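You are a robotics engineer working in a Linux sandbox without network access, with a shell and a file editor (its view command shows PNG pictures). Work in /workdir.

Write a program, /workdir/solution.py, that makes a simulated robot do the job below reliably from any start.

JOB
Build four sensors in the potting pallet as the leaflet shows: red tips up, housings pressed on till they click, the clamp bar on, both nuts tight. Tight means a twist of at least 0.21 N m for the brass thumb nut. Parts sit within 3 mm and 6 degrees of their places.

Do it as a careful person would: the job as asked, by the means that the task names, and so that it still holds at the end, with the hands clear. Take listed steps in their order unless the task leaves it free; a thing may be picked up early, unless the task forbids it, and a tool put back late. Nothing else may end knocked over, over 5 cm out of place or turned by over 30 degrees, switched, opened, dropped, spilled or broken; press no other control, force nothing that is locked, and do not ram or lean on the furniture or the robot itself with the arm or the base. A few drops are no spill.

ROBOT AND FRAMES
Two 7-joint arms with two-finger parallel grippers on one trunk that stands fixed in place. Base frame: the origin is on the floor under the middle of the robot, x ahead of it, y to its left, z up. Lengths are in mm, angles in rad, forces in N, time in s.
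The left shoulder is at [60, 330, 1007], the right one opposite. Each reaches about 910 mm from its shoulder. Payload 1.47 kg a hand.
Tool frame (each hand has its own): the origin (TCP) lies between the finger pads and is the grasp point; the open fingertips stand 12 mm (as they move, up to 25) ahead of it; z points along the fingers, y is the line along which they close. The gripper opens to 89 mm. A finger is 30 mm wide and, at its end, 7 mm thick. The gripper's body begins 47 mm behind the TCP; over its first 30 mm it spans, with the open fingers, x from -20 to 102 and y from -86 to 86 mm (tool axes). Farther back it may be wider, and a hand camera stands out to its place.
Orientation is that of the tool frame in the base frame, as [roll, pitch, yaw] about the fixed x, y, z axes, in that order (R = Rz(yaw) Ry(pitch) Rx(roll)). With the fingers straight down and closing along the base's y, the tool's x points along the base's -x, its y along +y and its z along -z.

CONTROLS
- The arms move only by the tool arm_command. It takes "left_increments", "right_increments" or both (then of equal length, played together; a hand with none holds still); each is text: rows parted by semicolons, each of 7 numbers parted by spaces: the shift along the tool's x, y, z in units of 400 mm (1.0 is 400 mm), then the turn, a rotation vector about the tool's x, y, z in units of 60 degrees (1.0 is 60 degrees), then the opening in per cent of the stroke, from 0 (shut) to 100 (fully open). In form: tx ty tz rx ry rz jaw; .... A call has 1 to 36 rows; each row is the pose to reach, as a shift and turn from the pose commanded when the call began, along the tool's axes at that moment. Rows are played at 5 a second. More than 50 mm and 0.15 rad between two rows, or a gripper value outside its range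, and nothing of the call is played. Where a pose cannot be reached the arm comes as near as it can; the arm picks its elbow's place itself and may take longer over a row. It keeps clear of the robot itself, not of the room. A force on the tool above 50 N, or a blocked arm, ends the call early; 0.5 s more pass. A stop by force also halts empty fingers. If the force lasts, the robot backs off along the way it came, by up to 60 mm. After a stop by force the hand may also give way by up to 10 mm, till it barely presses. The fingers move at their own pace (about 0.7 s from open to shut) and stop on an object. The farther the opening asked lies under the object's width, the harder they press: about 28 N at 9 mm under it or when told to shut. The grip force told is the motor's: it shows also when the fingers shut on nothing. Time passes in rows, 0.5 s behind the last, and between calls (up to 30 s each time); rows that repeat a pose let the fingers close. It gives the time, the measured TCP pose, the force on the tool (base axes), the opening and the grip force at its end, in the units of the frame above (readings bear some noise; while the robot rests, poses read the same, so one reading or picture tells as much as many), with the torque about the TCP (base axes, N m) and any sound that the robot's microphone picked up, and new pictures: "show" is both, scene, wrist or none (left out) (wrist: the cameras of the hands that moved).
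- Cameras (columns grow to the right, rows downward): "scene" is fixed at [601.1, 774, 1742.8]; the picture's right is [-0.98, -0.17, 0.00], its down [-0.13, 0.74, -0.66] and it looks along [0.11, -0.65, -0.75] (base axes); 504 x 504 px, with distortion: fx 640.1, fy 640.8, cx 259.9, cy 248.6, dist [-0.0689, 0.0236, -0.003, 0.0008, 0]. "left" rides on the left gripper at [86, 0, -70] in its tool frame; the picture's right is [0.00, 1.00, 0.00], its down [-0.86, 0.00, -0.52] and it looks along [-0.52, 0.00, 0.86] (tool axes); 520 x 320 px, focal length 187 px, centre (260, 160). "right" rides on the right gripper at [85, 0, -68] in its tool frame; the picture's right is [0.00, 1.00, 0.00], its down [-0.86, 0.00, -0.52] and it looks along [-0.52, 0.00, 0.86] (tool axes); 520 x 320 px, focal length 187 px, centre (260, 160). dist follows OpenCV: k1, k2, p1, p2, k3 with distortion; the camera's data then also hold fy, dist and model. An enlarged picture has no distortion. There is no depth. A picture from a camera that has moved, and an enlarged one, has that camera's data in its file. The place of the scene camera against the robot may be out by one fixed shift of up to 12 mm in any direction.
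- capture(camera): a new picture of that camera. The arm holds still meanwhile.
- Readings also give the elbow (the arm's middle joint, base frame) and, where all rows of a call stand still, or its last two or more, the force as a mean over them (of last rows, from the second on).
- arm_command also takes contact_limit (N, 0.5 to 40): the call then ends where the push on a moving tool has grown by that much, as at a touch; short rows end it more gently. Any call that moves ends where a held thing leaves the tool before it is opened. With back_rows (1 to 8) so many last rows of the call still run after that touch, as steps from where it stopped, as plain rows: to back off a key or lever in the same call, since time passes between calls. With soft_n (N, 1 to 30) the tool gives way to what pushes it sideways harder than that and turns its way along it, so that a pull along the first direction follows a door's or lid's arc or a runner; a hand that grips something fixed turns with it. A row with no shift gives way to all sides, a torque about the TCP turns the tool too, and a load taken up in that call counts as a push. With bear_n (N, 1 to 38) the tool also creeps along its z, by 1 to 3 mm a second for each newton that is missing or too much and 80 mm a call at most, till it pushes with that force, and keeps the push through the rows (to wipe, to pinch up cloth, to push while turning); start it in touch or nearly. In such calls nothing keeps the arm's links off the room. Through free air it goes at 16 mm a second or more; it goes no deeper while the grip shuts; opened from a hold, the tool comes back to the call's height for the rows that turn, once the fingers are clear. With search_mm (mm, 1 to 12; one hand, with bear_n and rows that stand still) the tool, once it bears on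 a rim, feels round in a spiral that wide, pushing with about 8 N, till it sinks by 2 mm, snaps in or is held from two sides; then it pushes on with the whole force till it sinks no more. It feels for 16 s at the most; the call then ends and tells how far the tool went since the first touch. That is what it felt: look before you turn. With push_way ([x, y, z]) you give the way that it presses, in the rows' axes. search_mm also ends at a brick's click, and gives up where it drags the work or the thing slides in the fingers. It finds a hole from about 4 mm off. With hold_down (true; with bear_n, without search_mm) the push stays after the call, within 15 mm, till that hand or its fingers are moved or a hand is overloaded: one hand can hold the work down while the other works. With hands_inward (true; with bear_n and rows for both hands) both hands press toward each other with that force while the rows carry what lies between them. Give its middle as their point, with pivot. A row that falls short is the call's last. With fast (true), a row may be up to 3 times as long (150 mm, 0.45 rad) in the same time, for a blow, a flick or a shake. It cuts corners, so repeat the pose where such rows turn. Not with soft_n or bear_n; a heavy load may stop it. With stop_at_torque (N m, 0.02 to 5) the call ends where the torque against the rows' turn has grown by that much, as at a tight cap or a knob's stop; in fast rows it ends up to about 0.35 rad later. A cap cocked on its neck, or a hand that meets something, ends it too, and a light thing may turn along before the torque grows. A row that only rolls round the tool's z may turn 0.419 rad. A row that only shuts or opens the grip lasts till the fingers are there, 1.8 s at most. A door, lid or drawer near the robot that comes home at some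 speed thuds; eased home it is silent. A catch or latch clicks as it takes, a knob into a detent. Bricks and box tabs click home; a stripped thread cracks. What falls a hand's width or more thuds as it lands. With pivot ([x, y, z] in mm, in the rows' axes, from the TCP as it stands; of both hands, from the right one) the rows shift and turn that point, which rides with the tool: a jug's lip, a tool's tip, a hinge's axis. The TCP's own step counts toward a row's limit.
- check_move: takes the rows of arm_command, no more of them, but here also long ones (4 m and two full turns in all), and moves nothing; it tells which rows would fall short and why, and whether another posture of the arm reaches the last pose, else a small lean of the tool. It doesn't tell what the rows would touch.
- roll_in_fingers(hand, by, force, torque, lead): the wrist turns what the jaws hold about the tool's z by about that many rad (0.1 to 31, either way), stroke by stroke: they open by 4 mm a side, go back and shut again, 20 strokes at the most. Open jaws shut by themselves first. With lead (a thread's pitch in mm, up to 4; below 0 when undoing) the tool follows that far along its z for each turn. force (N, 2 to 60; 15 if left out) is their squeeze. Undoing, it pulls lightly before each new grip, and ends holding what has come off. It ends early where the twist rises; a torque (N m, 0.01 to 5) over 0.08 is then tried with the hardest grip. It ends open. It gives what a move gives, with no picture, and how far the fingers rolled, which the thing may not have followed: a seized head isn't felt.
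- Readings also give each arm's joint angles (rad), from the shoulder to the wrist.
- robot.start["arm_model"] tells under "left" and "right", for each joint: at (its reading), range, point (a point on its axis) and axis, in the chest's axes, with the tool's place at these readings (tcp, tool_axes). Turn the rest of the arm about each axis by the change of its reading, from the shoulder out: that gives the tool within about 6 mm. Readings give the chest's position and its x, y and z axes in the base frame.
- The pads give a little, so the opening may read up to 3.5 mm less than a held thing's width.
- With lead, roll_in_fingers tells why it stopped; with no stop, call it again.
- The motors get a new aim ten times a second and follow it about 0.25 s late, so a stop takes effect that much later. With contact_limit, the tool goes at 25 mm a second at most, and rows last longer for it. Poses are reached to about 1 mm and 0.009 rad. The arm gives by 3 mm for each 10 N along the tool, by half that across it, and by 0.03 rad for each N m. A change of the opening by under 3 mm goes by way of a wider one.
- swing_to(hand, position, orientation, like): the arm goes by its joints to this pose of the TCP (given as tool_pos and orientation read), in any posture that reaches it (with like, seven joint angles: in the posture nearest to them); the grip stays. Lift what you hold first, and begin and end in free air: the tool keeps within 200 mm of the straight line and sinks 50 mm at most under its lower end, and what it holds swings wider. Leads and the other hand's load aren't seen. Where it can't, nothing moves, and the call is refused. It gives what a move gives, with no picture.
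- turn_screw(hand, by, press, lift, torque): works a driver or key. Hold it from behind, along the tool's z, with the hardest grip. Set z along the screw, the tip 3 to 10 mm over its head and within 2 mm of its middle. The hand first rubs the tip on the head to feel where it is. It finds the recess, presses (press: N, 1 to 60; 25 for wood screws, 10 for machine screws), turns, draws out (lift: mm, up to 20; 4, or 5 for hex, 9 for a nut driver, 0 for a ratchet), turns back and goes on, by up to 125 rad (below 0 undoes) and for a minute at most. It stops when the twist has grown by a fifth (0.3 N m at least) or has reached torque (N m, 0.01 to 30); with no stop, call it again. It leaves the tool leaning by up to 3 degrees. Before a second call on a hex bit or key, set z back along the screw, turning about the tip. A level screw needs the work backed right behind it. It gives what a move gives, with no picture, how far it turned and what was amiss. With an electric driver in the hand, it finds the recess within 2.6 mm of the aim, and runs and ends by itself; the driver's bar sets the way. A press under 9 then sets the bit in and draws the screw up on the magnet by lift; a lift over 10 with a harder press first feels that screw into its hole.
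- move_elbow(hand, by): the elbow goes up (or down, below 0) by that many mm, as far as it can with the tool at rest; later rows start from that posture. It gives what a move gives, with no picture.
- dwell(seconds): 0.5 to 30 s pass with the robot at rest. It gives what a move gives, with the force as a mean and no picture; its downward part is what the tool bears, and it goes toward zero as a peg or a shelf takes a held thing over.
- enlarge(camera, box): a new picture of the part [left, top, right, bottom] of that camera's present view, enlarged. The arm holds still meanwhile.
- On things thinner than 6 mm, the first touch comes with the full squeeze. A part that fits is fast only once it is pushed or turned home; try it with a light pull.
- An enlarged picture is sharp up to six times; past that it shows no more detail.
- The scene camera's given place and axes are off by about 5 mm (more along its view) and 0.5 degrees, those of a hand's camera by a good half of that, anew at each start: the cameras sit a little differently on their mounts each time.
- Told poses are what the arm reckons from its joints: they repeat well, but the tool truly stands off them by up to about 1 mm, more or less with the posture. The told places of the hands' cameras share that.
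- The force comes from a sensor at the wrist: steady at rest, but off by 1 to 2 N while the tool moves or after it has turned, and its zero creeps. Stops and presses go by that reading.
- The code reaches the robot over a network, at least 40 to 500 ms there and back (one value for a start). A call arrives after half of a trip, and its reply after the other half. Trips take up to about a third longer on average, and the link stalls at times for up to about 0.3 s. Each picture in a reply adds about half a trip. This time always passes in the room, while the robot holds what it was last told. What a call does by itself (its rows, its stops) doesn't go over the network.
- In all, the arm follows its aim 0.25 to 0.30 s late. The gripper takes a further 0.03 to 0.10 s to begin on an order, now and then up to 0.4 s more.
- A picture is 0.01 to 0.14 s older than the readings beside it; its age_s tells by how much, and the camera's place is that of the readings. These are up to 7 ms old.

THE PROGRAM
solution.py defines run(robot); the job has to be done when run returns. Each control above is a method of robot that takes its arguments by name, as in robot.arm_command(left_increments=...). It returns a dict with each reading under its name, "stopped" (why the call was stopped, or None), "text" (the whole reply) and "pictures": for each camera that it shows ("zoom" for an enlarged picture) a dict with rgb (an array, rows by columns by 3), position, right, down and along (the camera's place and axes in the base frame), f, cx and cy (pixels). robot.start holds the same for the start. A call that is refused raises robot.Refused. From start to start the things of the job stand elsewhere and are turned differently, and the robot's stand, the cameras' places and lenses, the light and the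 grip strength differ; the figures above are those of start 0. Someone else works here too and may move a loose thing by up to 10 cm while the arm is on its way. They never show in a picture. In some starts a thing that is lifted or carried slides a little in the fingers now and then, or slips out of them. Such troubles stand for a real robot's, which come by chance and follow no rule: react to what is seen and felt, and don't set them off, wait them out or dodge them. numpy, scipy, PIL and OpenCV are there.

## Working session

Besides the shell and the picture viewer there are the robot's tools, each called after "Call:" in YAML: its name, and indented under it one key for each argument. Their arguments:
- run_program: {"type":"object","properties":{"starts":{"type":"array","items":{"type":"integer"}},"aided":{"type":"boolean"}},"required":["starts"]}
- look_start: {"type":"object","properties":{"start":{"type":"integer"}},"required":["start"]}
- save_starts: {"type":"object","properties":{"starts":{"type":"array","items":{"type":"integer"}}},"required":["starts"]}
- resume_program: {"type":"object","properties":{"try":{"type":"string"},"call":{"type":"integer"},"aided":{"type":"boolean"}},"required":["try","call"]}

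Start 0 reads:
clock: 0.0
left_tool_pos: [354.6, 600.9, 1061.2]
left_orientation: [3.142, 0.0, -3.142]
left_ft_force: [0.0, 0.0, 0.0]
left_wrist_torque: [0.0, 0.0, 0.0]
left_opening: 88.8
left_finger_force: 0.0
left_joint angles: [-0.911, -0.271, 0.145, 2.047, 0.038, 1.363, 2.363]
left_elbow: [48.9, 302.9, 1303.1]
right_tool_pos: [350.8, -605.0, 1038.6]
right_orientation: [-3.141, -0.002, -3.141]
right_ft_force: [0.0, 0.0, 0.0]
right_wrist_torque: [0.0, 0.0, 0.0]
right_opening: 88.8
right_finger_force: 0.0
right_joint angles: [-0.646, -0.267, -0.098, 2.11, -0.026, 1.299, 2.409]
right_elbow: [35.0, -318.1, 1303.1]
chest position: [-0.0, -0.2, 1007.1]
chest axes: [[1.0, -0.0004, 0.0], [0.0004, 1.0, 0.0], [0.0, 0.0, 1.0]]
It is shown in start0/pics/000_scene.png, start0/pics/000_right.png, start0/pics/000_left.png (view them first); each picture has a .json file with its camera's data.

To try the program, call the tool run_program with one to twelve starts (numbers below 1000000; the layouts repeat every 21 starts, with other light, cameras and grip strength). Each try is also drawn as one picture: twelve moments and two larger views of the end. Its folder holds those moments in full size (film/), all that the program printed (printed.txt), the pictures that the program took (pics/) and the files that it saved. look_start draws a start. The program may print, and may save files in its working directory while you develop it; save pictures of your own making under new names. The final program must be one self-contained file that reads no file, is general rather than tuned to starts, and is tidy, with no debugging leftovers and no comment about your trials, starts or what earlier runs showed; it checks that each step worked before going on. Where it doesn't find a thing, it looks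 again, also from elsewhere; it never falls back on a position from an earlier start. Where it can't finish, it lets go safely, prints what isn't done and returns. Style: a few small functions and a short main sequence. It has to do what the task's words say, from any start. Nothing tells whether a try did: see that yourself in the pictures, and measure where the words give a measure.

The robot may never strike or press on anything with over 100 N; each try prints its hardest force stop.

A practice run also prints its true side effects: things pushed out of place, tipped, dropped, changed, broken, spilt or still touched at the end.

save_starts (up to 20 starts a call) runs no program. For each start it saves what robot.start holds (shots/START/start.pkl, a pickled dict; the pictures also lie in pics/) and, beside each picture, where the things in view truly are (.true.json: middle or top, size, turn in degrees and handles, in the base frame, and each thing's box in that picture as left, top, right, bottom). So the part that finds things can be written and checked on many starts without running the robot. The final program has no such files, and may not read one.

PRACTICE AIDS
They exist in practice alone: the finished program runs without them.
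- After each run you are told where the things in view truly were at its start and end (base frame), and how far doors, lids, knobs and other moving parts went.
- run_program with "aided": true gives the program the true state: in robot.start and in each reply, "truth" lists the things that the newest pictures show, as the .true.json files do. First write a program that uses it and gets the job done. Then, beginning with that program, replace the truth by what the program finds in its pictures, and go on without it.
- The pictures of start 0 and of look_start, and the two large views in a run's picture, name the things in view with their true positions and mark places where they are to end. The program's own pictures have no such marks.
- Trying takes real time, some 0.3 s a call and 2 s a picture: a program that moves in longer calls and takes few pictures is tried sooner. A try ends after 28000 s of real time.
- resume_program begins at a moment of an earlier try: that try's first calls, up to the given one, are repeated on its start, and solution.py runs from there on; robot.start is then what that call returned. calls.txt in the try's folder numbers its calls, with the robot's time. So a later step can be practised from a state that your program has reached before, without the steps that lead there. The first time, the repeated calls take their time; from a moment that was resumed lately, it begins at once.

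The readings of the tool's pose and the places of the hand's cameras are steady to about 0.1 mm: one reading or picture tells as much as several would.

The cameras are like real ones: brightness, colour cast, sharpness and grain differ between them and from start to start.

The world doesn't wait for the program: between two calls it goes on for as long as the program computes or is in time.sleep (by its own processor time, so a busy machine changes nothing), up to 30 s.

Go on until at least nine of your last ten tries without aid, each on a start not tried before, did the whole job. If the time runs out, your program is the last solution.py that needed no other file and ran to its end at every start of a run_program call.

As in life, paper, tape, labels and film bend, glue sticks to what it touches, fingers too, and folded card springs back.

```bash
cd /workdir; ls -laR . | head -50; cat start0/pics/*.json; nproc; free -g; python3 -V
```

```text
.:
total 16
drwxr-xr-x  4 agent agent 4096 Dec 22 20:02 .
drwxr-xr-x 22 root  root  4096 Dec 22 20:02 ..
drwxr-xr-x  2 agent agent 4096 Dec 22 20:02 pics
drwxr-xr-x  3 agent agent 4096 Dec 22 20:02 start0

./pics:
total 8
drwxr-xr-x 2 agent agent 4096 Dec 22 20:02 .
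drwxr-xr-x 4 agent agent 4096 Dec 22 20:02 ..

./start0:
total 12
drwxr-xr-x 3 agent agent 4096 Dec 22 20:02 .
drwxr-xr-x 4 agent agent 4096 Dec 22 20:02 ..
drwxr-xr-x 2 agent agent 4096 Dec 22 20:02 pics

./start0/pics:
total 700
drwxr-xr-x 2 agent agent   4096 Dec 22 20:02 .
drwxr-xr-x 3 agent agent   4096 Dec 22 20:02 ..
-rw-r--r-- 1 agent agent    193 Jan  1  1970 000_left.json
-rw-r--r-- 1 agent agent 187590 Jan  1  1970 000_left.png
-rw-r--r-- 1 agent agent    194 Jan  1  1970 000_right.json
-rw-r--r-- 1 agent agent 171918 Jan  1  1970 000_right.png
-rw-r--r-- 1 agent agent    273 Jan  1  1970 000_scene.json
-rw-r--r-- 1 agent agent 332364 Jan  1  1970 000_scene.png
{"position": [269.0, 601.4, 1131.8], "right": [-0.0011, 1.0, 0.0002], "down": [0.8566, 0.0009, 0.5159], "along": [0.5159, 0.0007, -0.8566], "f": 187.3, "cx": 260.0, "cy": 160.0, "age_s": 0.055}{"position": [266.0, -605.6, 1106.0], "right": [-0.0012, 1.0, 0.0008], "down": [0.8567, 0.0007, 0.5157], "along": [0.5157, 0.0013, -0.8567], "f": 187.3, "cx": 260.0, "cy": 160.0, "age_s": 0.023}{"position": [601.1, 774.0, 1742.8], "right": [-0.9848, -0.1737, 0.0], "down": [-0.1311, 0.743, -0.6563], "along": [0.114, -0.6463, -0.7545], "f": 640.1, "cx": 259.9, "cy": 248.6, "fy": 640.8, "dist": [-0.0689, 0.0236, -0.003, 0.0008, 0], "model": "radial", "age_s": 0.071}2
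               total        used        free      shared  buff/cache   available
Mem:               3           0           3           0           0           3
Swap:              0           0           0
Python 3.13.15
```

View /workdir/start0/pics/000_scene.png

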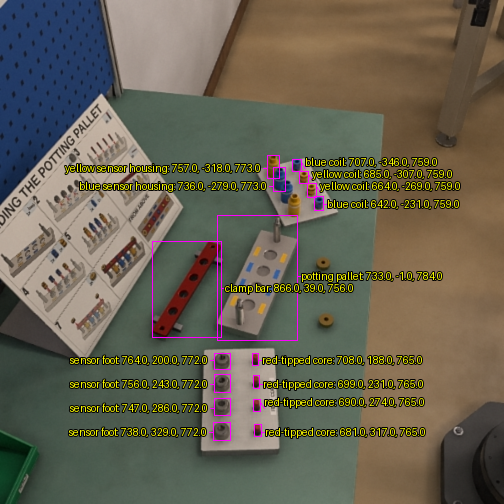

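View /workdir/start0/pics/000_right.png

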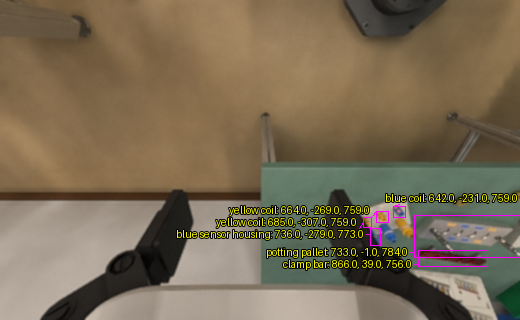

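View /workdir/start0/pics/000_left.png

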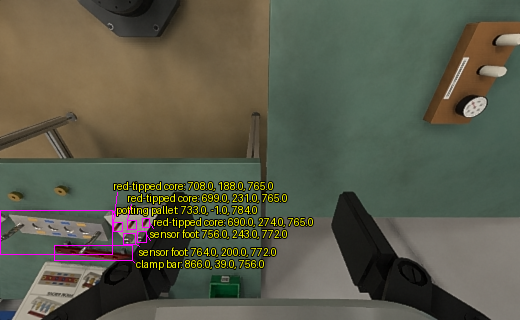

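Call:
save_starts:
  starts: [0,1,2,3,4,5,6,7,8,9,10,11,12,13,14,15,16,17,18,19]

```text
shots/0: start.pkl, pics/000_scene.true.json, pics/000_right.true.json, pics/000_left.true.json
shots/1: start.pkl, pics/000_scene.true.json, pics/000_right.true.json, pics/000_left.true.json
shots/2: start.pkl, pics/000_scene.true.json, pics/000_right.true.json, pics/000_left.true.json
shots/3: start.pkl, pics/000_scene.true.json, pics/000_right.true.json, pics/000_left.true.json
shots/4: start.pkl, pics/000_scene.true.json, pics/000_right.true.json, pics/000_left.true.json
shots/5: start.pkl, pics/000_scene.true.json, pics/000_right.true.json, pics/000_left.true.json
shots/6: start.pkl, pics/000_scene.true.json, pics/000_right.true.json, pics/000_left.true.json
shots/7: start.pkl, pics/000_scene.true.json, pics/000_right.true.json, pics/000_left.true.json
shots/8: start.pkl, pics/000_scene.true.json, pics/000_right.true.json, pics/000_left.true.json
shots/9: start.pkl, pics/000_scene.true.json, pics/000_right.true.json, pics/000_left.true.json
shots/10: start.pkl, pics/000_scene.true.json, pics/000_right.true.json, pics/000_left.true.json
shots/11: start.pkl, pics/000_scene.true.json, pics/000_right.true.json, pics/000_left.true.json
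shots/12: start.pkl, pics/000_scene.true.json, pics/000_right.true.json, pics/000_left.true.json
shots/13: start.pkl, pics/000_scene.true.json, pics/000_right.true.json, pics/000_left.true.json
shots/14: start.pkl, pics/000_scene.true.json, pics/000_right.true.json, pics/000_left.true.json
shots/15: start.pkl, pics/000_scene.true.json, pics/000_right.true.json, pics/000_left.true.json
shots/16: start.pkl, pics/000_scene.true.json, pics/000_right.true.json, pics/000_left.true.json
shots/17: start.pkl, pics/000_scene.true.json, pics/000_right.true.json, pics/000_left.true.json
shots/18: start.pkl, pics/000_scene.true.json, pics/000_right.true.json, pics/000_left.true.json
shots/19: start.pkl, pics/000_scene.true.json, pics/000_right.true.json, pics/000_left.true.json
```

```bash
cd /workdir; ls -R shots | head -40; cat shots/0/pics/*scene*.true.json
```

```text
shots:
0
1
10
11
12
13
14
15
16
17
18
19
2
3
4
5
6
7
8
9

shots/0:
pics
start.pkl

shots/0/pics:
000_left.json
000_left.png
000_left.true.json
000_right.json
000_right.png
000_right.true.json
000_scene.json
000_scene.png
000_scene.true.json

shots/1:
pics
start.pkl
{"time_s": 0.0, "things": [{"name": "potting pallet", "centre": [733.0, -1.0, 784.0], "size": [250.0, 80.0, 89.0], "yaw": -99.0, "tilt": 0, "foot_top_z": [740.0, 829.0], "box": [217, 215, 297, 340]}, {"name": "sensor foot", "centre": [738.0, 329.0, 772.0], "size": [26.0, 26.0, 20.0], "yaw": -79.0, "tilt": 0, "foot_top_z": [762.0, 782.0], "box": [213, 422, 230, 440]}, {"name": "red-tipped core", "centre": [681.0, 317.0, 765.0], "size": [10.0, 10.0, 40.0], "yaw": -79.0, "tilt": 0, "foot_top_z": [745.0, 785.0], "box": [254, 424, 261, 436]}, {"name": "yellow coil", "centre": [664.0, -269.0, 759.0], "size": [19.0, 19.0, 22.0], "yaw": -61.0, "tilt": 0, "foot_top_z":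 [748.0, 770.0], "box": [307, 183, 316, 197]}, {"name": "sensor foot", "centre": [747.0, 286.0, 772.0], "size": [26.0, 26.0, 20.0], "yaw": -79.0, "tilt": 0, "foot_top_z": [762.0, 782.0], "box": [214, 398, 230, 415]}, {"name": "red-tipped core", "centre": [690.0, 274.0, 765.0], "size": [10.0, 10.0, 40.0], "yaw": -79.0, "tilt": 0, "foot_top_z": [745.0, 785.0], "box": [253, 399, 260, 411]}, {"name": "blue coil", "centre": [642.0, -231.0, 759.0], "size": [19.0, 19.0, 22.0], "yaw": -61.0, "tilt": 0, "foot_top_z": [748.0, 770.0], "box": [314, 196, 323, 210]}, {"name": "sensor foot", "centre": [756.0, 243.0, 772.0], "size": [26.0, 26.0, 20.0], "yaw": -79.0, "tilt": 0, "foot_top_z": [762.0, 782.0], "box": [214, 374, 230, 392]}, {"name": "red-tipped core", "centre": [699.0, 231.0, 765.0], "size": [10.0, 10.0, 40.0], "yaw": -79.0, "tilt": 0, "foot_top_z": [745.0, 785.0], "box": [253, 375, 259, 388]}, {"name": "blue coil", "centre": [707.0, -346.0, 759.0], "size": [19.0, 19.0, 22.0], "yaw": -61.0, "tilt": 0, "foot_top_z": [748.0, 770.0], "box": [292, 159, 301, 171]}, {"name": "sensor foot", "centre": [764.0, 200.0, 772.0], "size": [26.0, 26.0, 20.0], "yaw": -79.0, "tilt": 0, "foot_top_z": [762.0, 782.0], "box": [214, 353, 230, 369]}, {"name": "red-tipped core", "centre": [708.0, 188.0, 765.0], "size": [10.0, 10.0, 40.0], "yaw": -79.0, "tilt": 0, "foot_top_z": [745.0, 785.0], "box": [252, 353, 258, 365]}, {"name": "yellow coil", "centre": [685.0, -307.0, 759.0], "size": [19.0, 19.0, 22.0], "yaw": -61.0, "tilt": 0, "foot_top_z": [748.0, 770.0], "box": [299, 171, 308, 183]}, {"name": "clamp bar", "centre": [866.0, 39.0, 756.0], "size": [240.0, 30.0, 8.0], "yaw": -103.0, "tilt": 0, "foot_top_z": [752.0, 760.0], "box": [152, 241, 221, 337]}, {"name": "yellow sensor housing", "centre": [757.0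, -318.0, 773.0], "size": [26.0, 26.0, 51.0], "yaw": -61.0, "tilt": 0, "foot_top_z": [748.0, 799.0], "box": [267, 155, 279, 178]}, {"name": "blue sensor housing", "centre": [736.0, -279.0, 773.0], "size": [26.0, 26.0, 51.0], "yaw": -61.0, "tilt": 0, "foot_top_z": [748.0, 799.0], "box": [273, 167, 285, 191]}]}
```

```bash
cd /workdir; cat > mont.py <<'E'
import sys
from PIL import Image
def mont(files,out,cols=3,scale=1):
    ims=[Image.open(f).convert('RGB') if isinstance(f,str) else Image.fromarray(f) for f in files]
    ims=[i.resize((int(i.width*scale),int(i.height*scale)),Image.LANCZOS) for i in ims]
    w=max(i.width for i in ims);h=max(i.height for i in ims)
    rows=(len(ims)+cols-1)//cols
    M=Image.new('RGB',(w*cols,h*rows))
    for k,i in enumerate(ims): M.paste(i,((k%cols)*w,(k//cols)*h))
    M.save(out)
if __name__=='__main__':
    mont(sys.argv[4:],sys.argv[1],int(sys.argv[2]),float(sys.argv[3]))
E
python3 mont.py /tmp/m.png 4 1 shots/{0,1,2,3,4,5,6,7,8,9,10,11}/pics/000_scene.png
python3 - <<'E'
import pickle,json
s=pickle.load(open('shots/0/start.pkl','rb'))
for k,v in s.items():
    if k!='pictures': print(k,v)
print({k:list(v.keys()) for k,v in s['pictures'].items()})
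for i in range(20):
    s=pickle.load(open(f'shots/{i}/start.pkl','rb'))
    t=json.load(open(f'shots/{i}/pics/000_scene.true.json'))['things']
    d={}
    for x in t: d.setdefault(x['name'],[]).append(x)
    print(i,s['left_tool_pos'],s['right_tool_pos'],s['chest position'],s['pictures']['scene']['position'])
    print('   ',[(k,len(v),v[0]['centre'],v[0]['yaw']) for k,v in sorted(d.items())])
E
```

```text
stopped None
text clock: 0.0
left_tool_pos: [354.6, 600.9, 1061.2]
left_orientation: [3.142, 0.0, -3.142]
left_ft_force: [0.0, 0.0, 0.0]
left_wrist_torque: [0.0, 0.0, 0.0]
left_opening: 88.8
left_finger_force: 0.0
left_joint angles: [-0.911, -0.271, 0.145, 2.047, 0.038, 1.363, 2.363]
left_elbow: [48.9, 302.9, 1303.1]
right_tool_pos: [350.8, -605.0, 1038.6]
right_orientation: [-3.141, -0.002, -3.141]
right_ft_force: [0.0, 0.0, 0.0]
right_wrist_torque: [0.0, 0.0, 0.0]
right_opening: 88.8
right_finger_force: 0.0
right_joint angles: [-0.646, -0.267, -0.098, 2.11, -0.026, 1.299, 2.409]
right_elbow: [35.0, -318.1, 1303.1]
chest position: [-0.0, -0.2, 1007.1]
chest axes: [[1.0, -0.0004, 0.0], [0.0004, 1.0, 0.0], [0.0, 0.0, 1.0]]
clock 0.0
left_tool_pos [354.6, 600.9, 1061.2]
left_orientation [3.142, 0.0, -3.142]
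left_ft_force [0.0, 0.0, 0.0]
left_wrist_torque [0.0, 0.0, 0.0]
left_opening 88.8
left_finger_force 0.0
left_joint angles [-0.911, -0.271, 0.145, 2.047, 0.038, 1.363, 2.363]
left_elbow [48.9, 302.9, 1303.1]
right_tool_pos [350.8, -605.0, 1038.6]
right_orientation [-3.141, -0.002, -3.141]
right_ft_force [0.0, 0.0, 0.0]
right_wrist_torque [0.0, 0.0, 0.0]
right_opening 88.8
right_finger_force 0.0
right_joint angles [-0.646, -0.267, -0.098, 2.11, -0.026, 1.299, 2.409]
right_elbow [35.0, -318.1, 1303.1]
chest position [-0.0, -0.2, 1007.1]
chest axes [[1.0, -0.0004, 0.0], [0.0004, 1.0, 0.0], [0.0, 0.0, 1.0]]
arm_model {'left': {'at': [-0.91106, -0.27035, 0.14486, 2.04762, 0.03875, 1.3624, 2.36248], 'range': [[-3.05433, 3.05433], [-2.02458, 2.05949], [-3.05433, 3.05433], [-0.05236, 3.15905], [-3.05433, 3.05433], [-1.65806, 3.10669], [-3.05433, 3.05433]], 'point': [[60.0, 330.0, 0.0], [60.0, 330.0, 0.0], [12.0, 268.2, 282.4], [48.7, 303.1, 296.2], [300.6, 547.7, 301.0], [300.6, 547.7, 301.0], [354.5, 601.2, 203.9]], 'axis': [[0.0, 0.0, -1.0], [-0.7902, 0.6129, 0.0], [0.1637, 0.2111, -0.9637], [-0.6966, 0.7164, 0.0385], [-0.6957, -0.6877, 0.2074], [-0.7029, 0.7113, 0.0006], [0.0008, -0.0001, 1.0]], 'slides': [False, False, False, False, False, False, False], 'tcp': [354.4, 601.2, 54.1], 'tool_axes': [[-1.0, -0.0003, 0.0008], [-0.0003, 1.0, 0.0001], [-0.0008, 0.0001, -1.0]]}, 'right': {'at': [-0.6456, -0.26634, -0.09826, 2.10975, -0.02705, 1.29852, 2.40803], 'range': [[-3.05433, 3.05433], [-2.02458, 2.05949], [-3.05433, 3.05433], [-0.05236, 3.15905], [-3.05433, 3.05433], [-1.65806, 3.10669], [-3.05433, 3.05433]], 'point': [[60.0, -330.0, 0.0], [60.0, -330.0, 0.0], [-1.6, -283.6, 282.7], [35.6, -318.0, 296.4], [294.8, -554.3, 278.4], [294.8, -554.3, 278.4], [351.1, -605.0, 181.3]],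 'axis': [[0.0, 0.0, 1.0], [0.6017, 0.7987, 0.0], [-0.2102, 0.1584, 0.9647], [0.6744, 0.738, 0.0258], [0.7154, -0.6443, -0.2703], [0.6692, 0.7431, -0.0002], [-0.0011, 0.0008, -1.0]], 'slides': [False, False, False, False, False, False, False], 'tcp': [351.0, -604.9, 31.5], 'tool_axes': [[-1.0, -0.0005, 0.0011], [-0.0005, 1.0, 0.0008], [-0.0011, 0.0008, -1.0]]}}
{'scene': ['position', 'right', 'down', 'along', 'f', 'cx', 'cy', 'fy', 'dist', 'model', 'age_s', 'rgb'], 'right': ['position', 'right', 'down', 'along', 'f', 'cx', 'cy', 'age_s', 'rgb'], 'left': ['position', 'right', 'down', 'along', 'f', 'cx', 'cy', 'age_s', 'rgb']}
0 [354.6, 600.9, 1061.2] [350.8, -605.0, 1038.6] [-0.0, -0.2, 1007.1] [ 601.1  774.  1742.8]
    [('blue coil', 2, [642.0, -231.0, 759.0], -61.0), ('blue sensor housing', 1, [736.0, -279.0, 773.0], -61.0), ('clamp bar', 1, [866.0, 39.0, 756.0], -103.0), ('potting pallet', 1, [733.0, -1.0, 784.0], -99.0), ('red-tipped core', 4, [681.0, 317.0, 765.0], -79.0), ('sensor foot', 4, [738.0, 329.0, 772.0], -79.0), ('yellow coil', 2, [664.0, -269.0, 759.0], -61.0), ('yellow sensor housing', 1, [757.0, -318.0, 773.0], -61.0)]
1 [423.1, 187.5, 1072.7] [366.0, -139.4, 1087.0] [0.1, 0.1, 1006.9] [ 389.6 -415.  1594. ]
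    [('blue coil', 2, [652.0, -183.0, 759.0], -121.0), ('blue sensor housing', 1, [657.0, -288.0, 773.0], -121.0), ('clamp bar', 1, [872.0, -49.0, 756.0], -93.0), ('potting pallet', 1, [753.0, 17.0, 784.0], -88.0), ('red-tipped core', 4, [735.0, 359.0, 765.0], -126.0), ('sensor foot', 4, [782.0, 325.0, 772.0], -126.0), ('yellow coil', 2, [630.0, -221.0, 759.0], -121.0), ('yellow sensor housing', 1, [634.0, -326.0, 773.0], -121.0)]
2 [353.5, 602.3, 1021.0] [352.1, -604.3, 1078.1] [0.0, 0.1, 1007.0] [ 500.5  927.1 1547.9]
    [('blue coil', 2, [633.0, -250.0, 759.0], -53.0), ('blue sensor housing', 1, [732.0, -286.0, 773.0], -53.0), ('clamp bar', 1, [853.0, 38.0, 756.0], -87.0), ('potting pallet', 1, [735.0, -6.0, 784.0], -103.0), ('red-tipped core', 4, [681.0, 345.0, 765.0], -79.0), ('sensor foot', 4, [738.0, 356.0, 772.0], -79.0), ('yellow coil', 2, [659.0, -285.0, 759.0], -53.0), ('yellow sensor housing', 1, [758.0, -321.0, 773.0], -53.0)]
3 [349.2, 608.0, 995.5] [443.5, -675.4, 990.5] [-0.0, -0.2, 1007.0] [  281.5 -1094.7  1918.2]
    [('blue coil', 2, [604.0, -214.0, 759.0], -61.0), ('blue sensor housing', 1, [697.0, -264.0, 773.0], -61.0), ('clamp bar', 1, [878.0, -29.0, 756.0], -87.0), ('potting pallet', 1, [735.0, 17.0, 784.0], -102.0), ('red-tipped core', 4, [719.0, 349.0, 765.0], -106.0), ('sensor foot', 4, [774.0, 332.0, 772.0], -106.0), ('yellow coil', 2, [625.0, -253.0, 759.0], -61.0), ('yellow sensor housing', 1, [718.0, -303.0, 773.0], -61.0)]
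4 [441.0, 140.4, 1051.3] [408.6, -217.2, 1088.7] [0.0, -0.0, 1007.1] [ 483.9  684.7 1453.2]
    [('blue coil', 2, [704.0, -242.0, 759.0], -87.0), ('blue sensor housing', 1, [767.0, -327.0, 773.0], -87.0), ('clamp bar', 1, [850.0, 0.0, 756.0], -90.0), ('potting pallet', 1, [754.0, 6.0, 784.0], -85.0), ('red-tipped core', 4, [616.0, 351.0, 765.0], -91.0), ('sensor foot', 4, [674.0, 350.0, 772.0], -91.0), ('yellow coil', 2, [706.0, -286.0, 759.0], -87.0), ('yellow sensor housing', 1, [769.0, -371.0, 773.0], -87.0)]
5 [351.8, 603.7, 1084.3] [420.8, -192.4, 1075.1] [0.1, -0.0, 1007.0] [ 518.7  910.3 1562. ]
    [('blue coil', 2, [663.0, -183.0, 759.0], -102.0), ('blue sensor housing', 1, [702.0, -281.0, 773.0], -102.0), ('clamp bar', 1, [855.0, -32.0, 756.0], -87.0), ('potting pallet', 1, [752.0, 2.0, 784.0], -92.0), ('red-tipped core', 4, [664.0, 312.0, 765.0], -75.0), ('sensor foot', 4, [720.0, 327.0, 772.0], -75.0), ('yellow coil', 2, [654.0, -226.0, 759.0], -102.0), ('yellow sensor housing', 1, [692.0, -324.0, 773.0], -102.0)]
6 [482.2, 230.8, 993.5] [357.2, -160.6, 1089.4] [0.1, 0.0, 1007.0] [ 373.  -613.9 1491.5]
    [('blue coil', 2, [572.0, -157.0, 759.0], -90.0), ('blue sensor housing', 1, [630.0, -245.0, 773.0], -90.0), ('clamp bar', 1, [846.0, 11.0, 756.0], -94.0), ('potting pallet', 1, [735.0, 17.0, 784.0], -98.0), ('red-tipped core', 4, [676.0, 368.0, 765.0], -122.0), ('sensor foot', 4, [725.0, 337.0, 772.0], -122.0), ('yellow coil', 2, [572.0, -201.0, 759.0], -90.0), ('yellow sensor housing', 1, [631.0, -289.0, 773.0], -90.0)]
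7 [347.6, 608.8, 1013.0] [361.3, -151.2, 1082.2] [0.0, 0.1, 1006.8] [ 312.9 -992.  1616.3]
    [('blue coil', 2, [632.0, -193.0, 759.0], -99.0), ('blue sensor housing', 1, [676.0, -289.0, 773.0], -99.0), ('clamp bar', 1, [841.0, 25.0, 756.0], -98.0), ('potting pallet', 1, [729.0, 18.0, 784.0], -89.0), ('red-tipped core', 4, [624.0, 339.0, 765.0], -72.0), ('sensor foot', 4, [679.0, 357.0, 772.0], -72.0), ('yellow coil', 2, [625.0, -237.0, 759.0], -99.0), ('yellow sensor housing', 1, [670.0, -333.0, 773.0], -99.0)]
8 [346.6, 609.9, 1034.7] [445.8, -672.8, 1032.4] [0.0, 0.1, 1007.1] [ 452.3 -898.2 1665.7]
    [('blue coil', 2, [658.0, -224.0, 759.0], -51.0), ('blue sensor housing', 1, [759.0, -255.0, 773.0], -51.0), ('clamp bar', 1, [854.0, -6.0, 756.0], -97.0), ('potting pallet', 1, [723.0, 16.0, 784.0], -76.0), ('red-tipped core', 4, [642.0, 347.0, 765.0], -74.0), ('sensor foot', 4, [698.0, 364.0, 772.0], -74.0), ('yellow coil', 2, [686.0, -258.0, 759.0], -51.0), ('yellow sensor housing', 1, [786.0, -289.0, 773.0], -51.0)]
9 [461.9, 249.6, 1056.0] [439.4, -145.2, 991.0] [-0.0, -0.1, 1007.0] [ 480.5 -632.8 1474. ]
    [('blue coil', 2, [599.0, -193.0, 759.0], -97.0), ('blue sensor housing', 1, [646.0, -288.0, 773.0], -97.0), ('clamp bar', 1, [868.0, 96.0, 756.0], -55.0), ('potting pallet', 1, [702.0, -10.0, 784.0], -87.0), ('red-tipped core', 4, [627.0, 338.0, 765.0], -103.0), ('sensor foot', 4, [684.0, 325.0, 772.0], -103.0), ('yellow coil', 2, [594.0, -237.0, 759.0], -97.0), ('yellow sensor housing', 1, [640.0, -332.0, 773.0], -97.0)]
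10 [488.8, 215.1, 993.4] [444.1, -675.0, 1018.2] [-0.1, 0.0, 1006.8] [ 406.9 -897.7 1557.1]
    [('blue coil', 2, [639.0, -213.0, 759.0], -74.0), ('blue sensor housing', 1, [719.0, -281.0, 773.0], -74.0), ('clamp bar', 1, [826.0, 67.0, 756.0], -89.0), ('potting pallet', 1, [712.0, 19.0, 784.0], -98.0), ('red-tipped core', 4, [589.0, 328.0, 765.0], -57.0), ('sensor foot', 4, [638.0, 359.0, 772.0], -57.0), ('yellow coil', 2, [651.0, -255.0, 759.0], -74.0), ('yellow sensor housing', 1, [732.0, -323.0, 773.0], -74.0)]
11 [356.2, 599.7, 1037.6] [349.7, -606.5, 1086.5] [-0.1, -0.1, 1007.0] [ 246.4 -703.9 1711.2]
    [('blue coil', 2, [655.0, -208.0, 759.0], -93.0), ('blue sensor housing', 1, [708.0, -299.0, 773.0], -93.0), ('clamp bar', 1, [861.0, -35.0, 756.0], -87.0), ('potting pallet', 1, [727.0, -4.0, 784.0], -101.0), ('red-tipped core', 4, [699.0, 319.0, 765.0], -88.0), ('sensor foot', 4, [757.0, 321.0, 772.0], -88.0), ('yellow coil', 2, [653.0, -252.0, 759.0], -93.0), ('yellow sensor housing', 1, [706.0, -343.0, 773.0], -93.0)]
12 [351.9, 604.2, 1010.1] [438.5, -147.3, 1024.1] [-0.2, 0.1, 1007.1] [ 242.5  673.9 1661.2]
    [('blue coil', 2, [584.0, -201.0, 759.0], -96.0), ('blue sensor housing', 1, [633.0, -295.0, 773.0], -96.0), ('clamp bar', 1, [839.0, -58.0, 756.0], -90.0), ('potting pallet', 1, [732.0, 13.0, 784.0], -84.0), ('red-tipped core', 4, [623.0, 332.0, 765.0], -88.0), ('sensor foot', 4, [681.0, 334.0, 772.0], -88.0), ('yellow coil', 2, [580.0, -245.0, 759.0], -96.0), ('yellow sensor housing', 1, [629.0, -338.0, 773.0], -96.0)]
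13 [410.0, 215.0, 1071.5] [353.9, -602.0, 1023.5] [0.1, 0.0, 1007.1] [ 341.9  971.9 1676.6]
    [('blue coil', 2, [643.0, -228.0, 759.0], -78.0), ('blue sensor housing', 1, [718.0, -303.0, 773.0], -78.0), ('clamp bar', 1, [857.0, 25.0, 756.0], -89.0), ('potting pallet', 1, [749.0, 13.0, 784.0], -83.0), ('red-tipped core', 4, [617.0, 348.0, 765.0], -90.0), ('sensor foot', 4, [675.0, 348.0, 772.0], -90.0), ('yellow coil', 2, [652.0, -271.0, 759.0], -78.0), ('yellow sensor housing', 1, [727.0, -346.0, 773.0], -78.0)]
14 [353.8, 602.6, 1012.9] [432.2, -164.3, 1027.5] [-0.1, -0.1, 1007.1] [ 442.8  948.8 1468.1]
    [('blue coil', 2, [661.0, -223.0, 759.0], -90.0), ('blue sensor housing', 1, [719.0, -311.0, 773.0], -90.0), ('clamp bar', 1, [824.0, -116.0, 756.0], -102.0), ('potting pallet', 1, [707.0, -6.0, 784.0], -96.0), ('red-tipped core', 4, [595.0, 340.0, 765.0], -68.0), ('sensor foot', 4, [649.0, 362.0, 772.0], -68.0), ('yellow coil', 2, [661.0, -267.0, 759.0], -90.0), ('yellow sensor housing', 1, [719.0, -355.0, 773.0], -90.0)]
15 [352.3, 603.8, 1085.0] [353.7, -602.5, 1044.0] [-0.3, -0.0, 1007.0] [ 334.3 -698.5 1750.2]
    [('blue coil', 2, [722.0, -237.0, 759.0], -121.0), ('blue sensor housing', 1, [727.0, -343.0, 773.0], -121.0), ('clamp bar', 1, [840.0, -46.0, 756.0], -80.0), ('potting pallet', 1, [731.0, 23.0, 784.0], -91.0), ('red-tipped core', 4, [701.0, 355.0, 765.0], -86.0), ('sensor foot', 4, [759.0, 359.0, 772.0], -86.0), ('yellow coil', 2, [700.0, -275.0, 759.0], -121.0), ('yellow sensor housing', 1, [704.0, -380.0, 773.0], -121.0)]
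16 [354.9, 601.4, 1015.7] [486.2, -234.9, 995.5] [0.2, 0.1, 1007.0] [ 366.1  960.3 1394.7]
    [('blue coil', 2, [688.0, -201.0, 759.0], -108.0), ('blue sensor housing', 1, [716.0, -302.0, 773.0], -108.0), ('clamp bar', 1, [847.0, 35.0, 756.0], -85.0), ('potting pallet', 1, [743.0, -16.0, 784.0], -85.0), ('red-tipped core', 4, [700.0, 348.0, 765.0], -112.0), ('sensor foot', 4, [754.0, 327.0, 772.0], -112.0), ('yellow coil', 2, [674.0, -242.0, 759.0], -108.0), ('yellow sensor housing', 1, [702.0, -344.0, 773.0], -108.0)]
17 [561.8, 241.1, 1000.7] [586.0, -234.9, 995.3] [0.0, 0.0, 1006.9] [ 606.  -750.2 1394.3]
    [('blue coil', 2, [658.0, -244.0, 759.0], -62.0), ('blue sensor housing', 1, [750.0, -295.0, 773.0], -62.0), ('clamp bar', 1, [865.0, 0.0, 756.0], -95.0), ('potting pallet', 1, [734.0, 1.0, 784.0], -95.0), ('red-tipped core', 4, [687.0, 339.0, 765.0], -69.0), ('sensor foot', 4, [741.0, 361.0, 772.0], -69.0), ('yellow coil', 2, [678.0, -283.0, 759.0], -62.0), ('yellow sensor housing', 1, [771.0, -334.0, 773.0], -62.0)]
18 [352.2, 604.0, 1074.6] [353.6, -602.8, 1054.9] [-0.1, -0.1, 1007.0] [ 391.2 -819.6 1657.5]
    [('blue coil', 2, [688.0, -235.0, 759.0], -97.0), ('blue sensor housing', 1, [735.0, -329.0, 773.0], -97.0), ('clamp bar', 1, [850.0, -80.0, 756.0], -97.0), ('potting pallet', 1, [714.0, 14.0, 784.0], -92.0), ('red-tipped core', 4, [693.0, 356.0, 765.0], -83.0), ('sensor foot', 4, [750.0, 364.0, 772.0], -83.0), ('yellow coil', 2, [683.0, -279.0, 759.0], -97.0), ('yellow sensor housing', 1, [730.0, -373.0, 773.0], -97.0)]
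19 [352.2, 604.5, 1008.0] [423.9, -186.3, 1058.8] [0.1, -0.0, 1007.0] [ 376.2 -647.2 1526.9]
    [('blue coil', 2, [612.0, -222.0, 759.0], -87.0), ('blue sensor housing', 1, [675.0, -306.0, 773.0], -87.0), ('clamp bar', 1, [857.0, -66.0, 756.0], -86.0), ('potting pallet', 1, [739.0, 21.0, 784.0], -97.0), ('red-tipped core', 4, [734.0, 348.0, 765.0], -127.0), ('sensor foot', 4, [781.0, 313.0, 772.0], -127.0), ('yellow coil', 2, [614.0, -266.0, 759.0], -87.0), ('yellow sensor housing', 1, [677.0, -350.0, 773.0], -87.0)]
```

View /tmp/m.png

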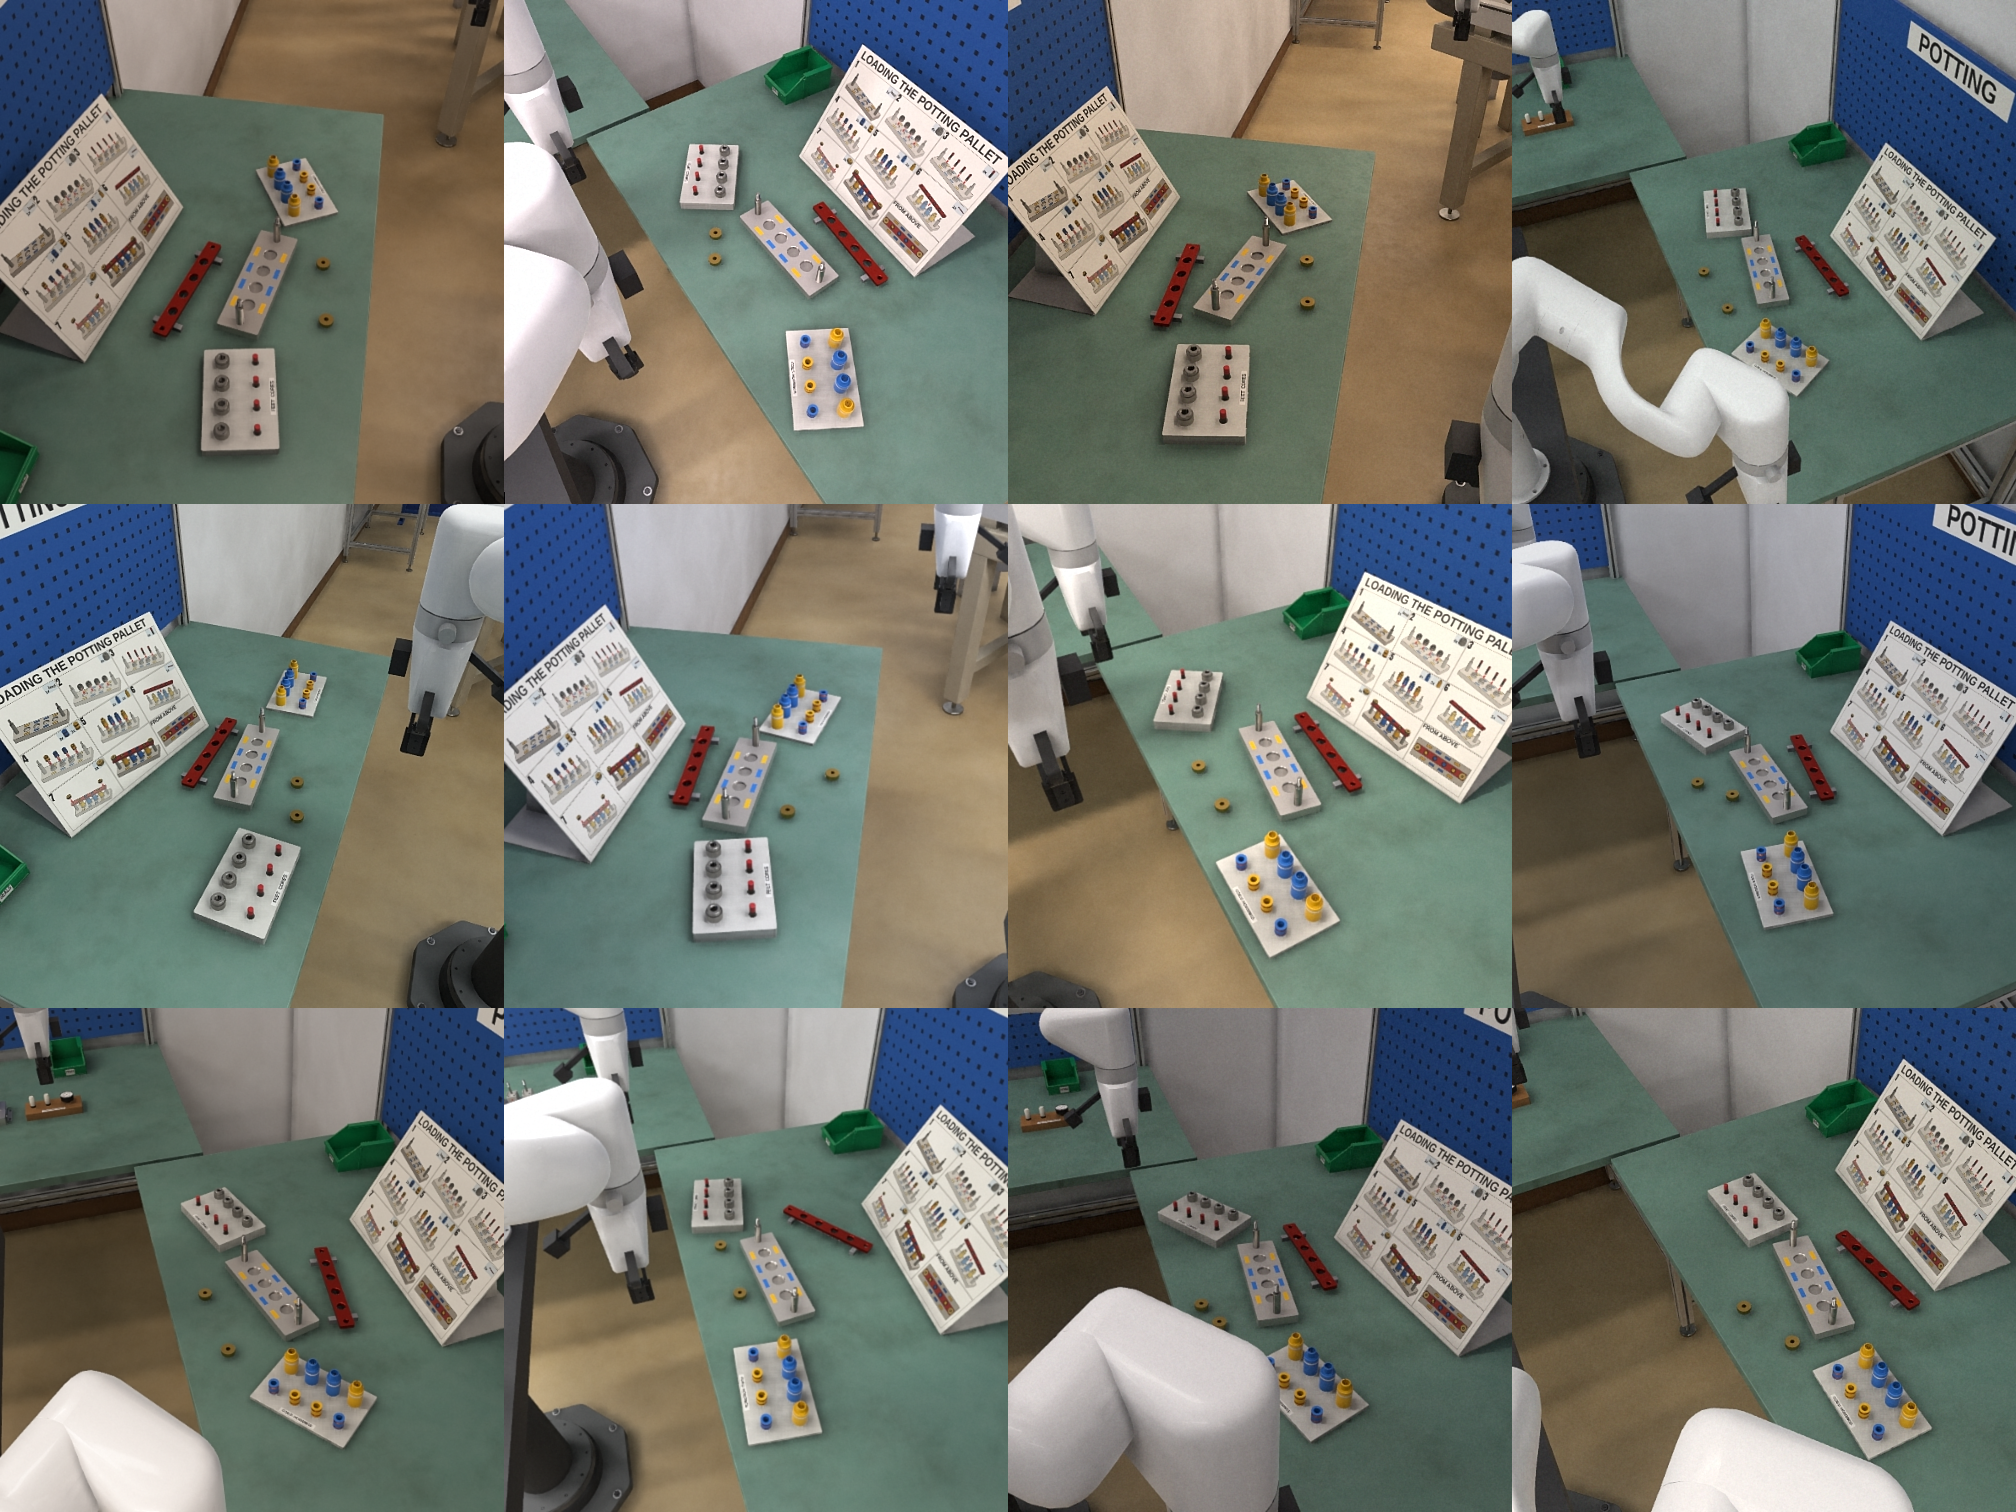

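```bash
cd /workdir; cat > base.py <<'E'
import numpy as np, cv2, pickle
from scipy.spatial.transform import Rotation as Rot
from PIL import Image

def down(yaw=0.0, pitch=0.0):
    return Rot.from_euler('z',yaw).as_matrix() @ Rot.from_euler('y',-pitch).as_matrix() @ np.diag([-1.,1,-1])

class Arm:
    def __init__(s, robot, name):
        s.robot, s.name = robot, name
        s.take(robot.start); s.sync(); s.jaw=min(100,s.opening/0.89)
    def take(s, r):
        s.r=r
        s.pos=np.array(r[s.name+'_tool_pos'],float)
        s.rot=Rot.from_euler('xyz',r[s.name+'_orientation']).as_matrix()
        s.force=np.array(r[s.name+'_ft_force'],float); s.opening=r[s.name+'_opening']
    def sync(s):
        s.p=s.pos.copy(); s.R=s.rot.copy()
    def rows(s, poses):
        out=[]
        for p,R,j in poses:
            t=s.R.T@(p-s.p)/400; w=Rot.from_matrix(s.R.T@R).as_rotvec()/(np.pi/3)
            out.append(' '.join('%.6f'%v for v in (*t,*w))+' %.2f'%j)
        return '; '.join(out)
    def play(s, poses, **kw):
        r=s.robot.arm_command(**{s.name+'_increments':s.rows(poses)},**kw)
        s.take(r)
        s.p,s.R,s.jaw=poses[-1]
        if r['stopped'] or 'bear_n' in kw or 'soft_n' in kw: s.sync()
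        return r
    def path(s,p,R=None,jaw=None,step=40,p0=None,R0=None):
        p0=s.p if p0 is None else p0; R0=s.R if R0 is None else R0
        p=np.array(p,float); R=R0 if R is None else R; jaw=s.jaw if jaw is None else jaw
        w=Rot.from_matrix(R0.T@R).as_rotvec()
        n=int(max(1,np.ceil(np.linalg.norm(p-p0)/step),np.ceil(np.linalg.norm(w)/0.13)))
        return [(p0+(p-p0)*k/n, R0@Rot.from_rotvec(w*k/n).as_matrix(), jaw) for k in range(1,n+1)]
    def move(s,p,R=None,jaw=None,step=40,hold=1,**kw):
        ps=s.path(p,R,jaw,step); ps+= [ps[-1]]*hold
        for i in range(0,len(ps),36):
            r=s.play(ps[i:i+36],**kw)
            if r['stopped']: break
        return r
def proj(pic,P):
    d=np.asarray(P,float)-pic['position']
    z=d@pic['along']
    return np.stack([pic['cx']+pic['f']*(d@pic['right'])/z, pic['cy']+pic['f']*(d@pic['down'])/z],-1)
def zoom_at(robot,cam,pic,P,half):
    u,v=proj(pic,P); H,W=pic['rgb'].shape[:2]
    u=min(max(u,half),W-half); v=min(max(v,half),H-half)
    return robot.enlarge(camera=cam,box=[int(u-half),int(v-half),int(u+half),int(v+half)])
E
cat > mk.sh <<'E'
#!/bin/bash
cat base.py "$1" > solution.py
E
chmod +x mk.sh
cat > e1.py <<'E'
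def run(robot):
    L=Arm(robot,'left'); R=Arm(robot,'right')
    r=L.move([600,300,1060]); print(r['text'])
    r=L.move([800,0,1020],down(0,0.45),show='both'); print(r['text'])
    for b in ([130,0,390,260],[130,40,260,170],[260,40,390,170],[130,140,260,270],[260,140,390,270]):
        r=robot.enlarge(camera='left',box=b); print(r['text']); z=r['pictures']['zoom']; print({k:(v if k!='rgb' else v.shape) for k,v in z.items()})
    r=L.move([760,0,900],down(0,0),show='wrist'); print(r['text'])
    r=L.move([760,260,880],down(0,0),show='wrist'); print(r['text'])
    r=R.move([720,-290,1040],down(0,0))
    r=R.move([720,-290,880],down(0,0),show='both'); print(r['text'])
    print(r['truth'])
E
./mk.sh e1.py
```

```text
(no output)
```

Call:
run_program:
  starts: [0]
  aided: true

```text
start 0: the program ran to its end; ended at 17 s after 11 calls; force stops 0; side effects: none; picture: runs/002_start0/film.png
truly, at the start (base frame, mm): potting pallet middle [733.0, -1.0, 784.0], turned -99.0 degrees; sensor foot middle [738.0, 329.0, 772.0], turned -79.0 degrees; red-tipped core middle [681.0, 317.0, 765.0], turned -79.0 degrees; yellow coil middle [664.0, -269.0, 759.0], turned -61.0 degrees; sensor foot middle [747.0, 286.0, 772.0], turned -79.0 degrees; red-tipped core middle [690.0, 274.0, 765.0], turned -79.0 degrees; blue coil middle [642.0, -231.0, 759.0], turned -61.0 degrees; sensor foot middle [756.0, 243.0, 772.0], turned -79.0 degrees; red-tipped core middle [699.0, 231.0, 765.0], turned -79.0 degrees; blue coil middle [707.0, -346.0, 759.0], turned -61.0 degrees; sensor foot middle [764.0, 200.0, 772.0], turned -79.0 degrees; red-tipped core middle [708.0, 188.0, 765.0], turned -79.0 degrees; yellow coil middle [685.0, -307.0, 759.0],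 turned -61.0 degrees; clamp bar middle [866.0, 39.0, 756.0], turned -103.0 degrees; yellow sensor housing middle [757.0, -318.0, 773.0], turned -61.0 degrees; blue sensor housing middle [736.0, -279.0, 773.0], turned -61.0 degrees
truly, at the end (base frame, mm): potting pallet middle [733.0, -1.0, 784.0], turned -99.0 degrees; sensor foot middle [738.0, 329.0, 772.0], turned -79.0 degrees; red-tipped core middle [681.0, 317.0, 765.0], turned -79.0 degrees; yellow coil middle [664.0, -269.0, 759.0], turned -61.0 degrees; sensor foot middle [747.0, 286.0, 772.0], turned -79.0 degrees; red-tipped core middle [690.0, 274.0, 765.0], turned -79.0 degrees; blue coil middle [642.0, -231.0, 759.0], turned -61.0 degrees; sensor foot middle [756.0, 243.0, 772.0], turned -79.0 degrees; red-tipped core middle [699.0, 231.0, 765.0], turned -79.0 degrees; blue coil middle [707.0, -346.0, 759.0], turned -61.0 degrees; sensor foot middle [764.0, 200.0, 772.0], turned -79.0 degrees; red-tipped core middle [708.0, 188.0, 765.0], turned -79.0 degrees; yellow coil middle [685.0, -307.0, 759.0], turned -61.0 degrees; clamp bar middle [866.0, 39.0, 756.0], turned -103.0 degrees; yellow sensor housing middle [757.0, -318.0, 773.0], turned -61.0 degrees; blue sensor housing middle [736.0, -279.0, 773.0], turned -61.0 degrees
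9]
right_elbow: [298.1, -232.0, 1157.0]
right joints allow a turn about the tool's z of: [0.175, -6.283]
chest position: [-0.0, -0.2, 1007.1]
chest axes: [[1.0, 0.0, 0.0], [0.0, 1.0, 0.0], [0.0, 0.0, 1.0]]
[{'name': 'potting pallet', 'centre': [733.0, -1.0, 784.0], 'size': [250.0, 80.0, 89.0], 'yaw': -99.0, 'tilt': 0, 'foot_top_z': [740.0, 829.0]}, {'name': 'sensor foot', 'centre': [738.0, 329.0, 772.0], 'size': [26.0, 26.0, 20.0], 'yaw': -79.0, 'tilt': 0, 'foot_top_z': [762.0, 782.0]}, {'name': 'red-tipped core', 'centre': [681.0, 317.0, 765.0], 'size': [10.0, 10.0, 40.0], 'yaw': -79.0, 'tilt': 0, 'foot_top_z': [745.0, 785.0]}, {'name': 'yellow coil', 'centre': [664.0, -269.0, 759.0], 'size': [19.0, 19.0, 22.0], 'yaw': -61.0, 'tilt': 0, 'foot_top_z': [748.0, 770.0]}, {'name': 'sensor foot', 'centre': [747.0, 286.0, 772.0], 'size': [26.0, 26.0, 20.0], 'yaw': -79.0, 'tilt': 0, 'foot_top_z': [762.0, 782.0]}, {'name': 'red-tipped core', 'centre': [690.0, 274.0, 765.0], 'size': [10.0, 10.0, 40.0], 'yaw': -79.0, 'tilt': 0, 'foot_top_z': [745.0, 785.0]}, {'name': 'blue coil', 'centre': [642.0, -231.0, 759.0], 'size': [19.0, 19.0, 22.0], 'yaw': -61.0, 'tilt': 0, 'foot_top_z': [748.0, 770.0]}, {'name': 'sensor foot', 'centre': [756.0, 243.0, 772.0], 'size': [26.0, 26.0, 20.0], 'yaw': -79.0, 'tilt': 0, 'foot_top_z': [762.0, 782.0]}, {'name': 'red-tipped core', 'centre': [699.0, 231.0, 765.0], 'size': [10.0, 10.0, 40.0], 'yaw': -79.0, 'tilt': 0, 'foot_top_z': [745.0, 785.0]}, {'name': 'blue coil', 'centre': [707.0, -346.0, 759.0], 'size': [19.0, 19.0, 22.0], 'yaw': -61.0, 'tilt': 0, 'foot_top_z': [748.0, 770.0]}, {'name': 'sensor foot', 'centre': [764.0, 200.0, 772.0], 'size': [26.0, 26.0, 20.0], 'yaw': -79.0, 'tilt': 0, 'foot_top_z': [762.0, 782.0]}, {'name': 'red-tipped core', 'centre':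 [708.0, 188.0, 765.0], 'size': [10.0, 10.0, 40.0], 'yaw': -79.0, 'tilt': 0, 'foot_top_z': [745.0, 785.0]}, {'name': 'yellow coil', 'centre': [685.0, -307.0, 759.0], 'size': [19.0, 19.0, 22.0], 'yaw': -61.0, 'tilt': 0, 'foot_top_z': [748.0, 770.0]}, {'name': 'clamp bar', 'centre': [866.0, 39.0, 756.0], 'size': [240.0, 30.0, 8.0], 'yaw': -103.0, 'tilt': 0, 'foot_top_z': [752.0, 760.0]}, {'name': 'yellow sensor housing', 'centre': [757.0, -318.0, 773.0], 'size': [26.0, 26.0, 51.0], 'yaw': -61.0, 'tilt': 0, 'foot_top_z': [748.0, 799.0]}, {'name': 'blue sensor housing', 'centre': [736.0, -279.0, 773.0], 'size': [26.0, 26.0, 51.0], 'yaw': -61.0, 'tilt': 0, 'foot_top_z': [748.0, 799.0]}]
```

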